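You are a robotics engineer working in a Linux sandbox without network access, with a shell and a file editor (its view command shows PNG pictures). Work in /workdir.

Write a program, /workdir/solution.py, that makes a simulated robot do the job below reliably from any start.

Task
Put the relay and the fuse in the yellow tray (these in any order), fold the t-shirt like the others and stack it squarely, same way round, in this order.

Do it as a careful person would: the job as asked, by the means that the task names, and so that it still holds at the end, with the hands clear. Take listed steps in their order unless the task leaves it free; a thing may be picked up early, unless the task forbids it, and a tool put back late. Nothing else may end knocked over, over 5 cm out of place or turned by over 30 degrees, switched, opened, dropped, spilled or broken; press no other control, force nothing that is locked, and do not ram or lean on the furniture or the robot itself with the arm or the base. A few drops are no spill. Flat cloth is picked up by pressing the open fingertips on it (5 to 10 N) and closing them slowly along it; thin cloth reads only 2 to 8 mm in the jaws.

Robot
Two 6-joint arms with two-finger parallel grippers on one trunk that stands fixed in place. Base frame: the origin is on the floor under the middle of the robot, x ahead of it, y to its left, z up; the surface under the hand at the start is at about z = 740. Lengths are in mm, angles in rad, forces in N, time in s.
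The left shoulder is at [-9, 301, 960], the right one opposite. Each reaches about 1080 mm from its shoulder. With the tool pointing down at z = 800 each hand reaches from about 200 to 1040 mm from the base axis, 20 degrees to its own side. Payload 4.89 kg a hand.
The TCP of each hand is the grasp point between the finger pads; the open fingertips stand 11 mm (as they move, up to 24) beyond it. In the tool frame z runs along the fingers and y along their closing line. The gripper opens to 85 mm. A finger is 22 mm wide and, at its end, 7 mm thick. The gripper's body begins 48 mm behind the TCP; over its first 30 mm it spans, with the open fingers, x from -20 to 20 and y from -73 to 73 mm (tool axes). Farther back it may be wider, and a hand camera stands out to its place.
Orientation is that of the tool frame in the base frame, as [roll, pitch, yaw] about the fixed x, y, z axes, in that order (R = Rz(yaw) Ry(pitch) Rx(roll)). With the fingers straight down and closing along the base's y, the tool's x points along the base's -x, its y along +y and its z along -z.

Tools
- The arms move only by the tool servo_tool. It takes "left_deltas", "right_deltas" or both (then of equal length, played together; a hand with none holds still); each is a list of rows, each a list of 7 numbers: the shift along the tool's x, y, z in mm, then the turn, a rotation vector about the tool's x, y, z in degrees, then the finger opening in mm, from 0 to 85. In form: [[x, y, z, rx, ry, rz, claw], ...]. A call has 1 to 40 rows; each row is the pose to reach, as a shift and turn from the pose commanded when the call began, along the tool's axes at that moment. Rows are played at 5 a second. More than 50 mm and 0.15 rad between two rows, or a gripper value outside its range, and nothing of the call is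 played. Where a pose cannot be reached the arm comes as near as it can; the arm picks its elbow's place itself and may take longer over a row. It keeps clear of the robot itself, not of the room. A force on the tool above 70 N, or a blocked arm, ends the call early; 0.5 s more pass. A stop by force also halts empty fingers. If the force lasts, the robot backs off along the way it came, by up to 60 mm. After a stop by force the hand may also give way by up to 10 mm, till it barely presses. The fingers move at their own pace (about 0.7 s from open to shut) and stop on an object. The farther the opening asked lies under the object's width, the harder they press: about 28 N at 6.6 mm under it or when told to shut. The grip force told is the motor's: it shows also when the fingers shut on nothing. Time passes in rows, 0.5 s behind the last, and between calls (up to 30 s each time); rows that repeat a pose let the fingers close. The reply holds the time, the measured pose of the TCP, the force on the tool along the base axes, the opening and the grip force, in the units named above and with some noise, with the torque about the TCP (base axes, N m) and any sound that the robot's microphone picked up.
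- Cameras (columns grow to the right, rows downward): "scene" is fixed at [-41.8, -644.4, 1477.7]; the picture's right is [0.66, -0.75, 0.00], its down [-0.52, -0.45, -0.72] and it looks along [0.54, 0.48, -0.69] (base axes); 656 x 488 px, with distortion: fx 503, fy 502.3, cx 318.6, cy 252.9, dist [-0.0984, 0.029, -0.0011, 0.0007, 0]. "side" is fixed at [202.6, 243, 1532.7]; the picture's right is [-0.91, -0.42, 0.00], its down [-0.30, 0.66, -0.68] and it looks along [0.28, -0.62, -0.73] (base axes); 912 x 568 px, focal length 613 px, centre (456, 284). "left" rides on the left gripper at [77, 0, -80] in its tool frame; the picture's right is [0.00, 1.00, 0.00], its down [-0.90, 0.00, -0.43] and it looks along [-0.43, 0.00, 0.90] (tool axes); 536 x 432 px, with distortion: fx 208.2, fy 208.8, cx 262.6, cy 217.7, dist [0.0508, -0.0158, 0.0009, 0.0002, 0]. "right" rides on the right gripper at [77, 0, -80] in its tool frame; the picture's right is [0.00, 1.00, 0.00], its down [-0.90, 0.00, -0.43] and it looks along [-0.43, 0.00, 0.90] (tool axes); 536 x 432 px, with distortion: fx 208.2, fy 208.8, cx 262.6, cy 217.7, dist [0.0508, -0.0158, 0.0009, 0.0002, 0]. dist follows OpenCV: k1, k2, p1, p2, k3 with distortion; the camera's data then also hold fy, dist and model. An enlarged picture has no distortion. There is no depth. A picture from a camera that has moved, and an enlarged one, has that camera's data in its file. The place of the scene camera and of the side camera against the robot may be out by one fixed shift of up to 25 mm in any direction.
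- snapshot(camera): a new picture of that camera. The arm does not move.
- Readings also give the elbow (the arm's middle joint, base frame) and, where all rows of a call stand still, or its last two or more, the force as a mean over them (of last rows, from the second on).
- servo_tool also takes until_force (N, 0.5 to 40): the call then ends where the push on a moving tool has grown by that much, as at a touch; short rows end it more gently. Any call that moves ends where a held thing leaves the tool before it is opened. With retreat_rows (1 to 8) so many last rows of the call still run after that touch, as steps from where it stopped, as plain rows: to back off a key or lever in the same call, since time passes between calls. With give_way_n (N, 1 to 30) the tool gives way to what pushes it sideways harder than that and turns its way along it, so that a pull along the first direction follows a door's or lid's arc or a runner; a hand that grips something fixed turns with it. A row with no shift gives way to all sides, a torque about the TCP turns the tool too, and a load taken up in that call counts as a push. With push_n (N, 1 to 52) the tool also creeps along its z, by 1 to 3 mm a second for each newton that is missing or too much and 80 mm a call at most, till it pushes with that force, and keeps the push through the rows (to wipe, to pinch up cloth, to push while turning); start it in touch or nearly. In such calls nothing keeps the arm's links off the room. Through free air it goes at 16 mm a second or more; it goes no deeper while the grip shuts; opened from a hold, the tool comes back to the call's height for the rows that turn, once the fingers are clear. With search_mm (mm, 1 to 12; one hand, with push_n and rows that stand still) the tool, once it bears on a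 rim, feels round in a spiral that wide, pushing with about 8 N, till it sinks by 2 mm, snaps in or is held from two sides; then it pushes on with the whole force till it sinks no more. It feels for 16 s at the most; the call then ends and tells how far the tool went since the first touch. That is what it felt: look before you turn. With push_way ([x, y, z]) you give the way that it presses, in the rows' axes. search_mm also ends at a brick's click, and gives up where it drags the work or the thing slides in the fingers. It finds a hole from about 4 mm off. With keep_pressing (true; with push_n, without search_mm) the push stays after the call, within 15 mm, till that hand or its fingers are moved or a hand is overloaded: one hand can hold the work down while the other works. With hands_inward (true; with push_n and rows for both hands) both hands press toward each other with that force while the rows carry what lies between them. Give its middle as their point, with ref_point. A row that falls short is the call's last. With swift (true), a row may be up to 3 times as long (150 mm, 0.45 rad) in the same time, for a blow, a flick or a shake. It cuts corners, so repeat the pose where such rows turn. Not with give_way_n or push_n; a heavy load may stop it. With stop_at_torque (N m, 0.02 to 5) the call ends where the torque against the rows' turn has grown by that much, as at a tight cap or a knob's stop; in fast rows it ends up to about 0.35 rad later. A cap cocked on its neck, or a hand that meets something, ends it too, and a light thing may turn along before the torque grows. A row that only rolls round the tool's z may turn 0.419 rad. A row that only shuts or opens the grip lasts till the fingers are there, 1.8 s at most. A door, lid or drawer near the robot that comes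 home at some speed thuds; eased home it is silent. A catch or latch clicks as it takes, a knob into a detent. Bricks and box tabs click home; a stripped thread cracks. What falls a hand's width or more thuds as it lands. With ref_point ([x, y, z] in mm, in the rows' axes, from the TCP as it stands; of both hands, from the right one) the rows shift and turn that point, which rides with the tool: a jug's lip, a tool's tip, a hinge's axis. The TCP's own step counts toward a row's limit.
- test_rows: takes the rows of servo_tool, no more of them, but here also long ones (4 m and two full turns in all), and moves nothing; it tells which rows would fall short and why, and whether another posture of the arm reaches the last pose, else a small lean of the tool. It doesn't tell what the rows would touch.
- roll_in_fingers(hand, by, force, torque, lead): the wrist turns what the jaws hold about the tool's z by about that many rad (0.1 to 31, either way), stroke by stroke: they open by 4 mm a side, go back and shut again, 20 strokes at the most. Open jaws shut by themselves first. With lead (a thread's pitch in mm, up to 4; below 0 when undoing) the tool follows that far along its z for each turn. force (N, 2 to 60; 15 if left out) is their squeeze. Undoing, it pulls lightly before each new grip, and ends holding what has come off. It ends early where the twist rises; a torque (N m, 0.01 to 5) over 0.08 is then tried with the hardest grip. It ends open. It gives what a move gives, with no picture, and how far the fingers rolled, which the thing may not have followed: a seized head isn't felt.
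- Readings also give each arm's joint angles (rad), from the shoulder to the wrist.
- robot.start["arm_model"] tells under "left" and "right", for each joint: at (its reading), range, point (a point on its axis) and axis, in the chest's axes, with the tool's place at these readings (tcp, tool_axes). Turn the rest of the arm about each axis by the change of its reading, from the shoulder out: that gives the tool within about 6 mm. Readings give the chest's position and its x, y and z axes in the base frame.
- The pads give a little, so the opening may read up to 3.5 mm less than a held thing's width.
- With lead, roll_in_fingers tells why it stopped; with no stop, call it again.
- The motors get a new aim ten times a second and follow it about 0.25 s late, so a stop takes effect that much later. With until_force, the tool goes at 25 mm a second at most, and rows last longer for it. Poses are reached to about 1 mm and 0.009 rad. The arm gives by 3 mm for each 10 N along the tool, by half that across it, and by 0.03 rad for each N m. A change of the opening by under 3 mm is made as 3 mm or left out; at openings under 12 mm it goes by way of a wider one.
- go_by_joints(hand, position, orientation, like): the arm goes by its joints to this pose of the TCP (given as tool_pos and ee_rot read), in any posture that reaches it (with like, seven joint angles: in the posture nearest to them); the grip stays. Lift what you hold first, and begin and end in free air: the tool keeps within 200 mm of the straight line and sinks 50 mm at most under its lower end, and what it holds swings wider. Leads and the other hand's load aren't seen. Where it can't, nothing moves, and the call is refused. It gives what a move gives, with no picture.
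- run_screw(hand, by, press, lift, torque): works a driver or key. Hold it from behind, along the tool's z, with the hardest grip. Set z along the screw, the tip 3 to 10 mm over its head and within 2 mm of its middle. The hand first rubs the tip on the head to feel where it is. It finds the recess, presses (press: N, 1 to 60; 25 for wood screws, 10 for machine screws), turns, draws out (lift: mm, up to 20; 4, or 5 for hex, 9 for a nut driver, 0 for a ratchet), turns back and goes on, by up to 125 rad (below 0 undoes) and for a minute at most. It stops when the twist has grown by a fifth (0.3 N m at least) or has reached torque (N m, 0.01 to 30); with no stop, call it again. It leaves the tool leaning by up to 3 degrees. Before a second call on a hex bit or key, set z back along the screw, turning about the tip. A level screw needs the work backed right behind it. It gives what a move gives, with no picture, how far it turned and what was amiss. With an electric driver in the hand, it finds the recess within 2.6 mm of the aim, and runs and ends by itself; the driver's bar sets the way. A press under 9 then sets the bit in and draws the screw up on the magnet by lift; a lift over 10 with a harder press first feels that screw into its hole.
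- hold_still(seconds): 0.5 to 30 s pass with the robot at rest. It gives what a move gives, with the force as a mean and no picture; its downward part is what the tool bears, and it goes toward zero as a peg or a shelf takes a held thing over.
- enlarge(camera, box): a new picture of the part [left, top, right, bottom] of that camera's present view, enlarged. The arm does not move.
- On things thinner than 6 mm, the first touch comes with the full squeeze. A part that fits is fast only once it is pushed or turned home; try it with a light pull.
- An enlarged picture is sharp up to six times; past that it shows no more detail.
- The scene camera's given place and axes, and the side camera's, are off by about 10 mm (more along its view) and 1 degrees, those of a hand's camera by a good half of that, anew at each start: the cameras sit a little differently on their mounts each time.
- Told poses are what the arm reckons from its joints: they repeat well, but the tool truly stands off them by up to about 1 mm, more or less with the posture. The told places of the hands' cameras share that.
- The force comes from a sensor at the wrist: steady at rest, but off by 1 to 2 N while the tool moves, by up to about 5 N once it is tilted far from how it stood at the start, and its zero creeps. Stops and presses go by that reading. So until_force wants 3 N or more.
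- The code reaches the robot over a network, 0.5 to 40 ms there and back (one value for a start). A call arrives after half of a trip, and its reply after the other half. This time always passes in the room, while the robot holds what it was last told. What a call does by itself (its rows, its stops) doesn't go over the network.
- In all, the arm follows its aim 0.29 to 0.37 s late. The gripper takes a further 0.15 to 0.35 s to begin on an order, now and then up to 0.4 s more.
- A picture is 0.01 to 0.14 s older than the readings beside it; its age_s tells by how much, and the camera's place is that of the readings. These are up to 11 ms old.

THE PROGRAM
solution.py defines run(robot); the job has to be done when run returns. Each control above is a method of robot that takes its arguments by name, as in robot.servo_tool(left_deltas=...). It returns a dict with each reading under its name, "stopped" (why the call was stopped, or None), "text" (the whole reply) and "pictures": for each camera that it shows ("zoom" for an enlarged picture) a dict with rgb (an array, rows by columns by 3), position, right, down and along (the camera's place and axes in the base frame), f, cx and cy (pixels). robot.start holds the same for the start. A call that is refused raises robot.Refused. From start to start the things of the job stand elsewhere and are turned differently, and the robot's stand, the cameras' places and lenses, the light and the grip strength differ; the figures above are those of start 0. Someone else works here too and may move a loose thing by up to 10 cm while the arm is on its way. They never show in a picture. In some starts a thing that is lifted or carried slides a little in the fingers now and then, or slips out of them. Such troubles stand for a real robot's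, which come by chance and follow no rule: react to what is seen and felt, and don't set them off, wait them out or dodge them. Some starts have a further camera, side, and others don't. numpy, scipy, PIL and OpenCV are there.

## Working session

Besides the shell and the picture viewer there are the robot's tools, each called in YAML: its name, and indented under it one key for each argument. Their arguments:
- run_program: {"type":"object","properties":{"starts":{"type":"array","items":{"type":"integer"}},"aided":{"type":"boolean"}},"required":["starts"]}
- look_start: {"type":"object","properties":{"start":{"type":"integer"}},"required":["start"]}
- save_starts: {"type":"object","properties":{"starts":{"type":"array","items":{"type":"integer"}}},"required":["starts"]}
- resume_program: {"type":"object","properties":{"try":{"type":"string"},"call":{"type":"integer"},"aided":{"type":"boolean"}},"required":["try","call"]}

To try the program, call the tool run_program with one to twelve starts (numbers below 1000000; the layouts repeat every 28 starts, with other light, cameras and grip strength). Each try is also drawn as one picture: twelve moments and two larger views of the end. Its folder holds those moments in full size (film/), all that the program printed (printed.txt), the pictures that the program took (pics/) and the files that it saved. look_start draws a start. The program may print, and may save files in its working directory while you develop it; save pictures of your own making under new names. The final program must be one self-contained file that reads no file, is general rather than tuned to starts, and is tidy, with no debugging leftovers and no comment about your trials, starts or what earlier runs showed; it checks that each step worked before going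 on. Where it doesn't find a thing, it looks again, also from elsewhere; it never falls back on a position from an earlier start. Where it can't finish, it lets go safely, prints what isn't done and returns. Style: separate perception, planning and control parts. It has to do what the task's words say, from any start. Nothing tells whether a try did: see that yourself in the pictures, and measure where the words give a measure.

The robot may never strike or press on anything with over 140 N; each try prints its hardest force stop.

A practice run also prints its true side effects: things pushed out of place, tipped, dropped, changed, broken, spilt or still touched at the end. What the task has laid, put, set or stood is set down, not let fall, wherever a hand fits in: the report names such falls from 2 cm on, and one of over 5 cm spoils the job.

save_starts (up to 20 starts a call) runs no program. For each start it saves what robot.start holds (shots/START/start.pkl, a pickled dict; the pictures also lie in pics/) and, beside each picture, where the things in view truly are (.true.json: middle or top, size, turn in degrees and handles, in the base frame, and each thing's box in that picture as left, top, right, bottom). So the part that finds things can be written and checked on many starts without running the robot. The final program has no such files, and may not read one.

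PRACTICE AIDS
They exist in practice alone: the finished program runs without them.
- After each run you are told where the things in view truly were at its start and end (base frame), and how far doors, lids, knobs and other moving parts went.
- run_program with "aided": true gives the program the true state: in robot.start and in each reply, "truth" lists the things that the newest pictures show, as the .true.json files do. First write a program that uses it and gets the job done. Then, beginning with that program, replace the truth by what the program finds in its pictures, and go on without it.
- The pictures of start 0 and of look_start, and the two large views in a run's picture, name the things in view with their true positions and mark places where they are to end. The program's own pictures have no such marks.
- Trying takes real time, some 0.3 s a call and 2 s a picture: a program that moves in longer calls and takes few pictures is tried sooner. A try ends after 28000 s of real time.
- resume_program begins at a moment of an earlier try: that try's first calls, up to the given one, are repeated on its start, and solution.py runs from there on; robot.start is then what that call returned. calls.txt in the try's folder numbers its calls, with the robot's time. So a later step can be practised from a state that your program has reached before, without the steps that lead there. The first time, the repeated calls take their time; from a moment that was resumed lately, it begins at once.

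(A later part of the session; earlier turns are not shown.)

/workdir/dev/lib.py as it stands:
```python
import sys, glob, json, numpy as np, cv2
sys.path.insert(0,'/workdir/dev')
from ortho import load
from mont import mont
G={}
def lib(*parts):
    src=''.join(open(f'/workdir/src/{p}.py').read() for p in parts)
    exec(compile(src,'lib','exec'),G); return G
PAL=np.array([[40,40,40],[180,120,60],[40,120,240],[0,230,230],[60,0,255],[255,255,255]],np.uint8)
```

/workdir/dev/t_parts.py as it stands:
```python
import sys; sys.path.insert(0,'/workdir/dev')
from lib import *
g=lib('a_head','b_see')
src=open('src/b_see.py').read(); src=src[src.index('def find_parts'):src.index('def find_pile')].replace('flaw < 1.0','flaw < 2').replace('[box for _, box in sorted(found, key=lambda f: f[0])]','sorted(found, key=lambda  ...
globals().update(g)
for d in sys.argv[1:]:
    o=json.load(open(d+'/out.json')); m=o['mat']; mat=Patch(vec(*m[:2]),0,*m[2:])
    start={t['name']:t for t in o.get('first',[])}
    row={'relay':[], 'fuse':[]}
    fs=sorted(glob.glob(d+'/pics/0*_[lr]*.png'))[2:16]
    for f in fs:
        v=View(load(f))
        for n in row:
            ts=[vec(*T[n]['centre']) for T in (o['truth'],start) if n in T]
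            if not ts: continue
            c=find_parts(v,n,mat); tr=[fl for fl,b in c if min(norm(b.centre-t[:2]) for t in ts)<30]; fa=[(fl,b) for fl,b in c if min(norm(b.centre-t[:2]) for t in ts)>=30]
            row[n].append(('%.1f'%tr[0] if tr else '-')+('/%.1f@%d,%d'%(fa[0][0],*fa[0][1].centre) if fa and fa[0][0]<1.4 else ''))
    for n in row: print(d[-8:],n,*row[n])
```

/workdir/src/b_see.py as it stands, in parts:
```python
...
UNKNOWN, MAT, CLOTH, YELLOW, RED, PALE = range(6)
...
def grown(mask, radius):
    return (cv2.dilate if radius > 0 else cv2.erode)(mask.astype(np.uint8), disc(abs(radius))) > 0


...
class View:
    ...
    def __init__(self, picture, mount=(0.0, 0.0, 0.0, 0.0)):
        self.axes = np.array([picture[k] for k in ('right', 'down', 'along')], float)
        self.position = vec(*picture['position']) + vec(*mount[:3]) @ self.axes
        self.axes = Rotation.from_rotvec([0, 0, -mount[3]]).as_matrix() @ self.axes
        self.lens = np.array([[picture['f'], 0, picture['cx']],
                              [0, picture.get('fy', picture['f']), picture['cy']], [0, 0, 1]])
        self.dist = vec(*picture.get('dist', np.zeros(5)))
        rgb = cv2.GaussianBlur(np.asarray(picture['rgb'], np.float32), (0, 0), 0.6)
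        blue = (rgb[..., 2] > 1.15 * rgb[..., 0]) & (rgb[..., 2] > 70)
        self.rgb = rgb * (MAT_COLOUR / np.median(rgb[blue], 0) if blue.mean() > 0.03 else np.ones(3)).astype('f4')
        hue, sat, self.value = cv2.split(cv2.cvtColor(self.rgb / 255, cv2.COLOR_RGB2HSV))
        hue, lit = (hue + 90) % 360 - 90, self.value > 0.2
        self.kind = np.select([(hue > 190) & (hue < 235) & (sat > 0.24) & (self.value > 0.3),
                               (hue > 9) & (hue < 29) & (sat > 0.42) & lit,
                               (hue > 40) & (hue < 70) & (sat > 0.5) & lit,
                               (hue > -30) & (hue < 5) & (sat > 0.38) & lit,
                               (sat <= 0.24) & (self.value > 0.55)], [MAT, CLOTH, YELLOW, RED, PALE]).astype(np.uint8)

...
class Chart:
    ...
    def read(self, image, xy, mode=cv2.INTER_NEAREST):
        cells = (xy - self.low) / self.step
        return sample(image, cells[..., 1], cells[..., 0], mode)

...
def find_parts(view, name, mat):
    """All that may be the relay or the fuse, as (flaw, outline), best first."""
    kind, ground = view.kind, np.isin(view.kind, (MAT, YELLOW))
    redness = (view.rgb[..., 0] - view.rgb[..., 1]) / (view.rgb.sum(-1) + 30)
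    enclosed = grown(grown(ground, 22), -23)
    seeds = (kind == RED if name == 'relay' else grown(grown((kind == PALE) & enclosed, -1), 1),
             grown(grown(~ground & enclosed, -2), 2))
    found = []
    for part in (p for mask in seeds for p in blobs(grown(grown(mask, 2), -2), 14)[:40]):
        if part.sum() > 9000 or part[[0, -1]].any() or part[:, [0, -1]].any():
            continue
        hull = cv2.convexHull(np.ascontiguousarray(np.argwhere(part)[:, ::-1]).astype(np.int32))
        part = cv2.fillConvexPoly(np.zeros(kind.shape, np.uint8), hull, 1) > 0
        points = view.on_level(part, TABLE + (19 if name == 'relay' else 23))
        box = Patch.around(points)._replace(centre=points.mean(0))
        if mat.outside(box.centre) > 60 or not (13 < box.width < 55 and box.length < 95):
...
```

View /workdir/view/a.png

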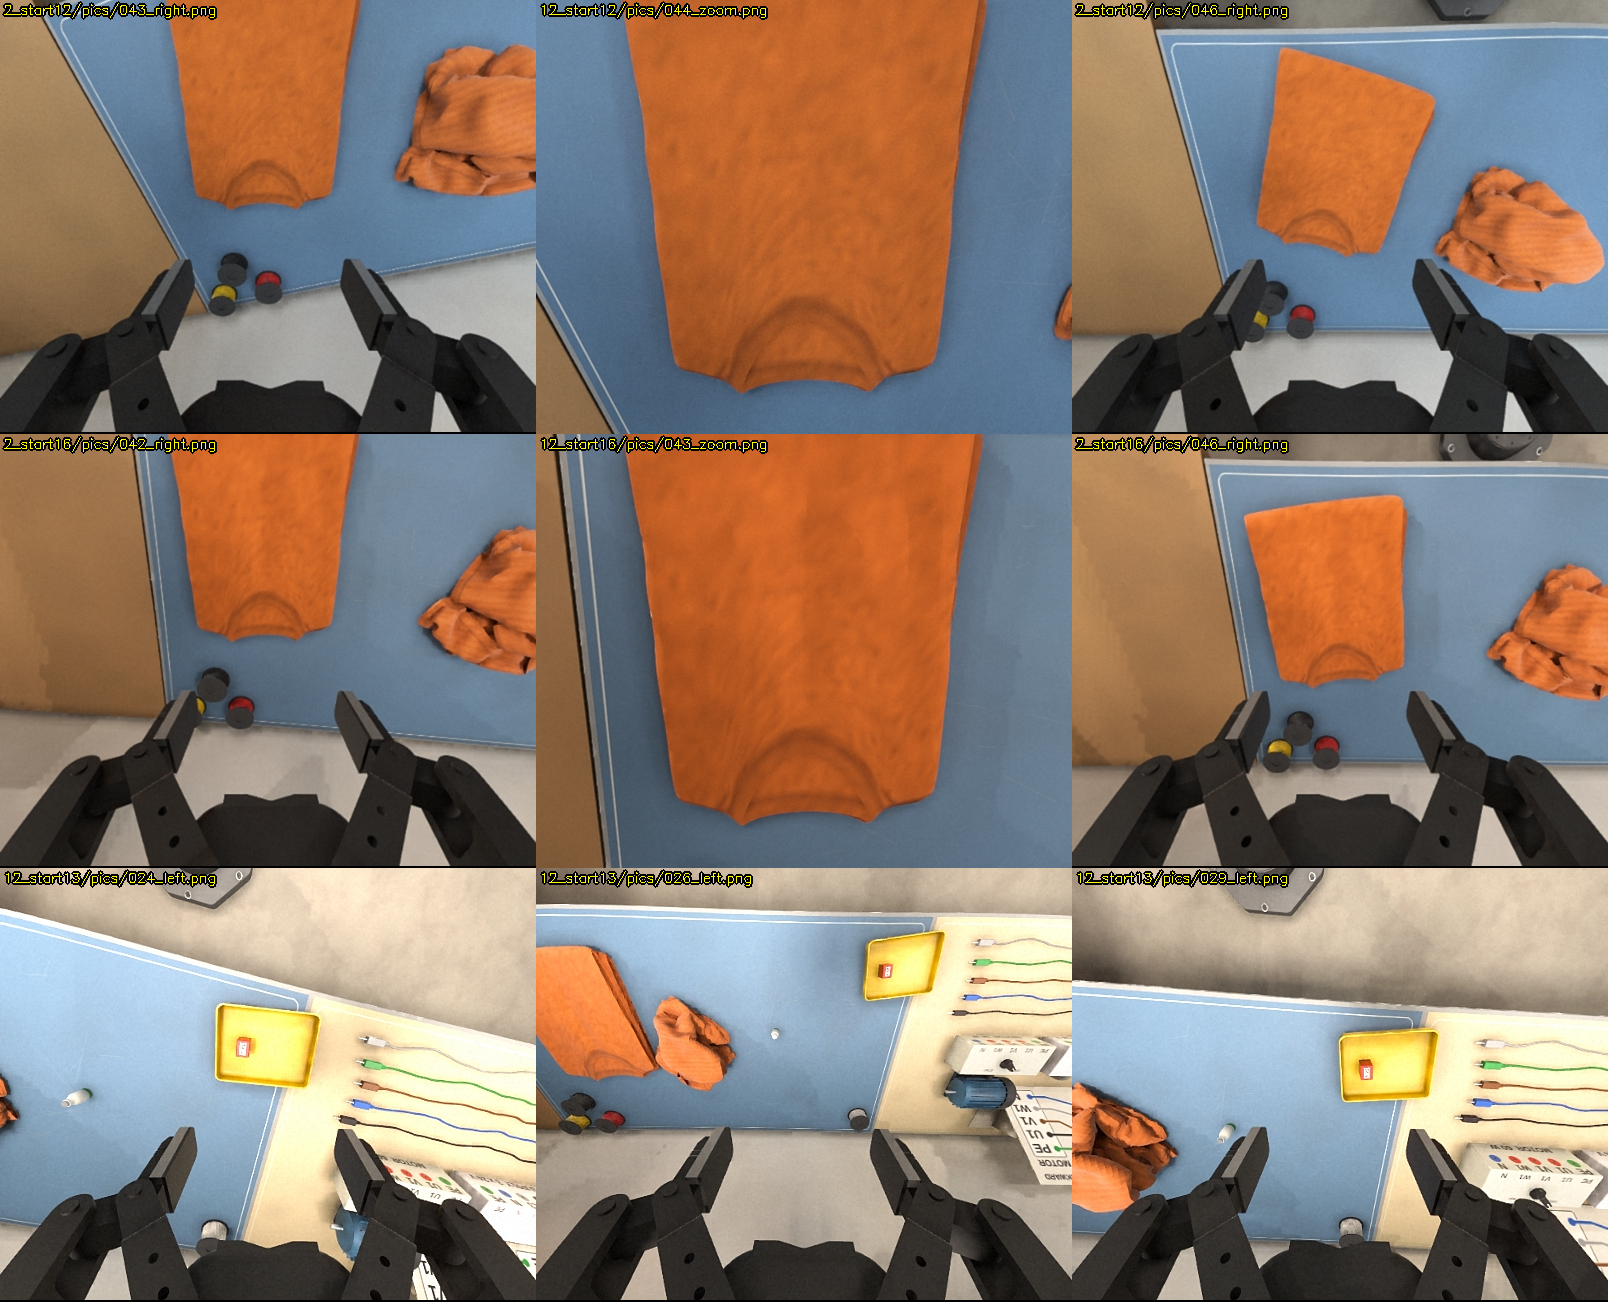

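```bash
cd /workdir; python3 - <<'E'
s=open('src/b_see.py').read()
s=s.replace("""    seeds = (kind == RED if name == 'relay' else grown(grown((kind == PALE) & enclosed, -1), 1),
             grown(grown(~ground & enclosed, -2), 2))
""","""    seeds = [kind == RED, np.isin(kind, (RED, CLOTH))] if name == 'relay' else [grown(grown((kind == PALE) & enclosed, -1), 1)]
    seeds.append(grown(grown(~ground & enclosed, -2), 2))
""").replace("(hue > 40) & (hue < 70) & (sat > 0.5) & lit","(hue > 40) & (hue < 70) & (sat > np.where(self.value > 0.95, 0.36, 0.5)) & lit")
open('src/b_see.py','w').write(s)
E
sed -i 's/.replace(.flaw < 1.0.*$/; exec(src,g)/; s/\[2:16\]/[2:18]/' dev/t_parts.py; python3 dev/t_parts.py runs/012_start1[3579] | cut -c1-220; ls sim; cat sim/lab.py; cat sim/tf.py; cat sim/layouts.json | cut -c1-600
```

```text
_start13 relay 0.5 0.8/1.0@623,-598 -/0.9@700,-189 0.4 0.2 0.2 - 0.8 0.6 - 0.5 - - - - -
_start13 fuse 0.4 0.4/0.7@630,500 0.5/0.3@647,82 0.5 0.1 - - 0.3 0.4 0.4 0.3 0.3/1.1@1062,387 - 0.1 0.2 -
_start15 relay - - 0.2 - 0.1 0.2 - 0.1 0.7 - - 0.1 - - -
_start15 fuse 0.2 0.2 0.1 0.4 - - - 0.1 0.0 0.7 - 0.1 - - -
_start17 relay 0.2 0.4 0.1 - 0.1 0.2 - 0.1 0.2 - 0.7 0.2 - -
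_start17 fuse 0.1 0.2 0.1 - 0.1 0.3 - 0.1 0.0 0.1 - 0.1 - -
_start19 relay 0.4 0.5 0.4 -/1.0@774,-11 0.1 0.4 - 0.2 0.4 0.4 - 0.2 - -
_start19 fuse 0.2 0.2 0.2 0.6 0.1 - - 0.2 0.0 0.3 - 0.1 - -
cloth.py
heap0.npy
heap1.npy
heap2.npy
heap3.npy
heap4.npy
jit.py
lab.py
layouts.json
mkheap.py
mkheap2.py
mklay.py
run.py
t0.py
t1.py
tf.py
tr.py
world.py
"""cloth-level experiments with ideal pinches"""
import os; os.environ['OPENBLAS_NUM_THREADS']='1'
import numpy as np, cv2, world, cloth as C, multiprocessing as mp
from world import V, Rz, norm, Z
cv2.setNumThreads(1)
class Lab(world.World):
    def __init__(s, **k):
        super().__init__(6, None, heap=-1, **k); s.pile=[450,-680,0]; C.box(1,(450,-680,729),(372,286,100),0,12,k.get('mu',.6)*1.2); s.held={}; s.fr=[]
        for h in s.h.values(): h.p=V(300,np.sign(h.p[1])*700,1300)
        for t in s.things.values(): t['p'][:2]=s.tray[:2]
    def meshes(s,skip=None):
        h,s.h=s.h,{}; M=super().meshes(); s.h=h; return M
    def grab(s,n,xy,r=17,top=None):
        x=s.c.x; d=norm(x[:,:2]-xy,axis=1); i=np.where(d<max(r,d.min()+6))[0]
        c=V(*xy,x[i,2].min()); s.held[n]=dict(i=i,off=x[i]-c,p=c,yaw=0)
    def drop(s,*ns):
        for n in ns or list(s.held): del s.held[n]
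    def step(s,goal={}):
        k=0
        for n,h in s.held.items():
            p,yaw=goal.get(n,(h['p'],h['yaw'])); a=h['off']@Rz(h['yaw']).T+h['p']; b=h['off']@Rz(yaw).T+p
            for j,i in enumerate(h['i']): C.AI[k]=(i,(i+1)%s.c.n,(i+2)%s.c.n); C.AB[k,:3]=1,0,0; C.AP[k,:3]=a[j]-C.ORIGIN; C.AV[k,:3]=(b[j]-a[j])/.02; k+=1
            h['p'],h['yaw']=p,yaw
        C.N[C.NA]=k; C.N[C.NS]=0; C.step20ms()
    def rest(s,t=.6):
        for _ in range(int(t/.02)): s.step()
    def go(s,speed=200,**ways):
        W={n:np.array([[*s.held[n]['p'],s.held[n]['yaw']]]+[[*w,s.held[n]['yaw']][:4] for w in ws],float) for n,ws in ways.items()}
        L=np.r_[0,np.cumsum(np.max([norm(np.diff(w[:,:3],axis=0),axis=1) for w in W.values()],0)+1e-3)]; m=int((L[-1]/speed+.4)/.02); t=(np.arange(m)+.5)*.02; pace=np.minimum(1,np.minimum(t,t[::-1])/.4)
        for u in np.cumsum(pace)/pace.sum()*L[-1]:
            g={n:np.array([np.interp(u,L,c) for c in w.T]) for n,w in W.items()}; s.step({n:(v[:3],v[3]) for n,v in g.items()})
    def shot(s,tag='',side=False):
        c=s.c.x.mean(0); c[2]=760
        im=s.view(c+V(-330,-420,330),c+V(0,0,20),380,300,260) if side else s.view(c+V(-1,0,900),c,430,300,260,V(1,0,0))
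        cv2.putText(im,tag,(3,12),0,.4,(0,0,0),1); s.fr.append(im)
    def packet(s,cen,yaw,up=True,half=140,chest=366):
        u,v=s.c.uv.T; z=-s.c.lay*1.4
        def fold(a,z,at,r):
            t=(a-at+r)/r; rr=r-z; th=np.clip(t,0,np.pi)
            return np.where(t<0,a,at-r+rr*np.sin(th)-np.maximum(t-np.pi,0)*r),np.where(t<0,z,r-rr*np.cos(th))
        u1,z1=fold(u,z,half,4); u2,z2=fold(-u,z,half,7); u=np.where(u>0,u1,-u2); z=np.where(s.c.uv[:,0]>0,z1,z2)
        L=s.c.pat['length']; v,z=fold(L-v,z,chest,20); v=chest/2-v
        p=np.c_[v,u,z] if not up else np.c_[v,-u,43-z]
        s.c.set(p@Rz(yaw).T+V(*cen,745)); s.rest(1.2)
    def mat(s,u,v): return s.c.x[s.c.near((u,v))]
    def corner(s,dx,dy,yaw=0):
        x=s.c.x; return x[np.argmax(x[:,:2]@(Rz(yaw)@V(dx,dy,0))[:2]),:2]
def _one(a):
    f,k=a; s=Lab(**k); f(s); s.rest(); v=s.verdict(); s.shot(f.__name__); s.shot(str(v['edges']),True); return s.fr,f"{f.__name__} {k} {[(a,v[a]) for a in ('edges','top','fill','front','neck')]}"
def main(fs,ks,out='/workdir/view/a.jpg'):
    with mp.Pool(2,maxtasksperchild=1) as p: R=p.map(_one,[(f,k) for f in fs for k in ks],1)
    n=max(len(r[0]) for r in R); cv2.imwrite(out,np.vstack([np.hstack(r[0]+[r[0][0]*0]*(n-len(r[0]))) for r in R])[...,::-1]); [print(r[1]) for r in R]
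from lab import *
import sys
def w2(a): return V(np.cos(np.radians(a)),np.sin(np.radians(a)))
X0,YH=440,-545   # axis x, hem y
def arc(p,q,h,z1=750):
    return [(*(p+(q-p)*(1-np.cos(a))/2),744+h*np.sin(a)+(z1-744)*a/np.pi) for a in np.linspace(0,np.pi,9)[1:]]
def strip(s,tipfar=True):
    s.c.flat((X0,YH),90,False); s.c.set(s.c.x+[0,0,1]); s.pile=[450,-700,0]; C.box(1,(450,-700,729),(372,286,100),0,12,.7); s.rest(.3)
    W=lambda u,v:V(X0+u,YH+v)
    for g in (-1,1):
        a=W(g*335,450); b=W(g*222,30); s.grab('l',a); s.grab('r',b); f=141
        s.go(250,l=arc(a,W(g*(2*f-335),450),150),r=arc(b,W(g*(2*f-222),30),65)); s.drop(); s.rest(.3)
    return W
def fold(s,W,turn,u=118,v=600,H=325,end=None):
    s.grab('l',W(u,v)); s.grab('r',W(-u,v)); P=W(0,110); l=[];r=[]
    def add(c,a,z): e=w2(a-90); l.append((*(c+u*e),z,a-90)); r.append((*(c-u*e),z,a-90))
    for t in np.linspace(0,1,6)[1:]: add(W(0,v-(v-390)*t*t*.9-10*t),90,744+H*np.sin(t*np.pi/2)*.97)
    R=280
    if turn:
        for t in np.linspace(0,1,9)[1:]: add(P+V(50,90)*t+R*w2(90+turn*t),90+turn*t,744+H)
        P=P+V(50,90)
    s.go(250,l=l,r=r); s.shot('',1); l.clear(); r.clear(); a=90+turn; F=P+(R-70)*w2(a)
    for t in np.linspace(0,1,8)[1:]: add(F-w2(a)*(v-288-6)*np.sin(t*np.pi/2),a,762+(H-18)*np.cos(t*np.pi/2)*(1-.25*np.sin(t*np.pi)))
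    s.go(250,l=l,r=r); s.drop(); s.rest(.4); s.shot()
def A(s): W=strip(s); s.shot(); fold(s,W,90)
def B(s): W=strip(s); s.shot(); fold(s,W,0)
def A2(s): W=strip(s); s.shot(); fold(s,W,90,u=125,v=540,H=265)
if __name__=='__main__': main([globals()[n] for n in sys.argv[1].split(',')],[dict(Lg=L,h=20.) for L in eval(sys.argv[2])])
{"0": {"near": 240, "y0": -45.0, "tray": [540.0, -45.0, -90.0], "relay": [383.0, -77.0, -53.0], "fuse": [370.0, -205.0, -26.0], "heap": [533.0, -529.0], "pile": [492.9288102356395, -916.518936637242, -2.9309155982089035]}, "1": {"near": 240, "y0": -45.0, "tray": [540.0, -45.0, -90.0], "relay": [390.0, -70.0, 150.0], "fuse": [502.0, -245.0, -29.0], "heap": [562.0, -547.0], "pile": [485.0213202821544, -917.0324493442158, -17.997140629566378]}, "2": {"near": 490, "y0": 205.0, "tray": [790.0, 205.0, -90.0], "relay": [602.0, 146.0, 168.0], "fuse": [657.0, -46.0, -28.0], "heap": [885.0, -199.0], "pi
```

```bash
cd /workdir; wc -l sim/*.py sim/*.c*; cat sim/run.py; cat sim/tr.py | head -70
```

```text
  200 sim/cloth.py
  221 sim/jit.py
   52 sim/lab.py
   11 sim/mkheap.py
    9 sim/mkheap2.py
   12 sim/mklay.py
   27 sim/run.py
   25 sim/t0.py
   16 sim/t1.py
   28 sim/tf.py
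   22 sim/tr.py
  262 sim/world.py
  885 total
"""run.py prog.py starts [k=v ...]"""
import sys, os, runpy, shutil, traceback, time, io, contextlib, multiprocessing as mp
os.environ['OPENBLAS_NUM_THREADS'] = os.environ['OMP_NUM_THREADS'] = '1'
sys.path.insert(0, '/workdir/sim')
import numpy as np, cv2; cv2.setNumThreads(1)
import world
def one(a):
    prog, st, kw = a; kw = dict(kw); out = f"/tmp/{kw.pop('tag', 's')}/{st}"; shutil.rmtree(out, True); os.makedirs(out + '/pics'); os.chdir(out); t = time.time()
    world.World.film_dt = kw.pop('film', 1.5); init = kw.pop('init', None); kw.setdefault('Lg', 32)
    w = world.World(st, out, **kw); buf = io.StringIO(); err = ''
    with contextlib.redirect_stdout(buf):
        try:
            g = runpy.run_path(prog, {'WORLD': w}); g[init or 'run'](w)
        except Exception: err = traceback.format_exc()[-700:]
    open('printed.txt', 'w').write(buf.getvalue() + err); w.frames.append(w.film()); fr = w.frames
    for p in range(0, len(fr), 30):
        f = fr[p:p + 30]; f += [f[0] * 0] * (-len(f) % 6); cv2.imwrite(f'film{p // 30}.jpg', np.vstack([np.hstack(f[i:i + 6]) for i in range(0, len(f), 6)])[..., ::-1])
    c = np.array([*w.c.x.mean(0)[:2], 760]); cv2.imwrite('end.png', w.view(c + [-150, 0, 330], c, 190, 400, 400, np.array([1., 0, 0]))[..., ::-1]); np.save('x.npy', w.c.x)
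    return f"{st}: {w.verdict()} real {time.time() - t:.0f} {w.notes[:6]} {err}"
if __name__ == '__main__':
    starts = [x for a in sys.argv[2].split(',') for x in (range(int(a.split('-')[0]), int(a.split('-')[1]) + 1) if '-' in a else [int(a)])]
    def val(v):
        try: return eval(v, {'__builtins__': {}})
        except Exception: return v
    kw = {a.split('=')[0]: val(a.split('=')[1]) for a in sys.argv[3:]}; prog = f'/tmp/prog{os.getpid()}.py'; shutil.copy(sys.argv[1], prog)
    with mp.Pool(2, maxtasksperchild=1) as p:
        for r in p.imap(one, [(prog, s, kw) for s in starts]): print(r.replace("'", ''), flush=True)
from lab import *
import sys
def w2(a): return V(np.cos(np.radians(a)),np.sin(np.radians(a)))
def D(s):
    s.packet((450,-370),0); s.grab('l',V(290,-497)); s.grab('r',V(545,-497))
    s.go(l=[(290,-505,800),(290,-560,800),(290,-600,783)],r=[(545,-505,800),(545,-560,800),(545,-600,783)]); s.drop(); s.rest(.4); s.shot()
    s.grab('r',V(450,-600)); z=s.held['r']['p'][2]; s.go(120,r=[(450,-700,z+3)]); s.shot('',1); s.go(120,r=[(450,-810,z+3)]); s.shot(''); s.drop()
def D2(s):
    s.packet((450,-370),0); s.grab('l',V(290,-497)); s.grab('r',V(545,-497))
    s.go(l=[(290,-505,800),(290,-560,800),(290,-600,783)],r=[(545,-505,800),(545,-560,800),(545,-600,783)]); s.drop(); s.rest(.4); s.shot()
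    s.grab('r',V(450,-575)); z=s.held['r']['p'][2]; s.go(120,r=[(450,-700,z+3)]); s.shot('',1); s.go(120,r=[(450,-785,z+3)]); s.shot(''); s.drop()
def trailer(p0,a0,p1,a1,ell=312,k=.35,n=24):
    A,B=p0-ell*w2(a0),p1-ell*w2(a1); L=norm(B-A); c=[A,A+k*L*w2(a0),B-k*L*w2(a1)*.5,B]; out=[]
    for t in np.linspace(0,1,n)[1:]:
        P=(1-t)**3*c[0]+3*t*(1-t)**2*c[1]+3*t*t*(1-t)*c[2]+t**3*c[3]; d=(1-t)**2*(c[1]-c[0])+2*t*(1-t)*(c[2]-c[1])+t*t*(c[3]-c[2])
        a=np.degrees(np.arctan2(d[1],d[0])); a=a0+(a-a0+180)%360-180; out.append((*(P+ell*w2(a)),a-a0))
    return out
def R(s,z=800,cx=450):
    s.packet((cx,-300),90); s.shot(); p=V(cx+125,-470); s.grab('r',p); W=trailer(p,-53.6,V(450-170,-680-125),-143.6)
    s.go(160,r=[(*p,z)]+[(x,y,z,a) for x,y,a in W[:12]]); s.shot('',1); s.go(160,r=[(x,y,z,a) for x,y,a in W[12:]]+[(*W[-1][:2],783,-90)]); s.shot('',1); s.drop()
def Rhi(s): R(s,850)
if __name__=='__main__': main([globals()[n] for n in sys.argv[1].split(',')],[dict(Lg=L,h=20.) for L in eval(sys.argv[2])])wc: 'sim/*.c*': No such file or directory
```

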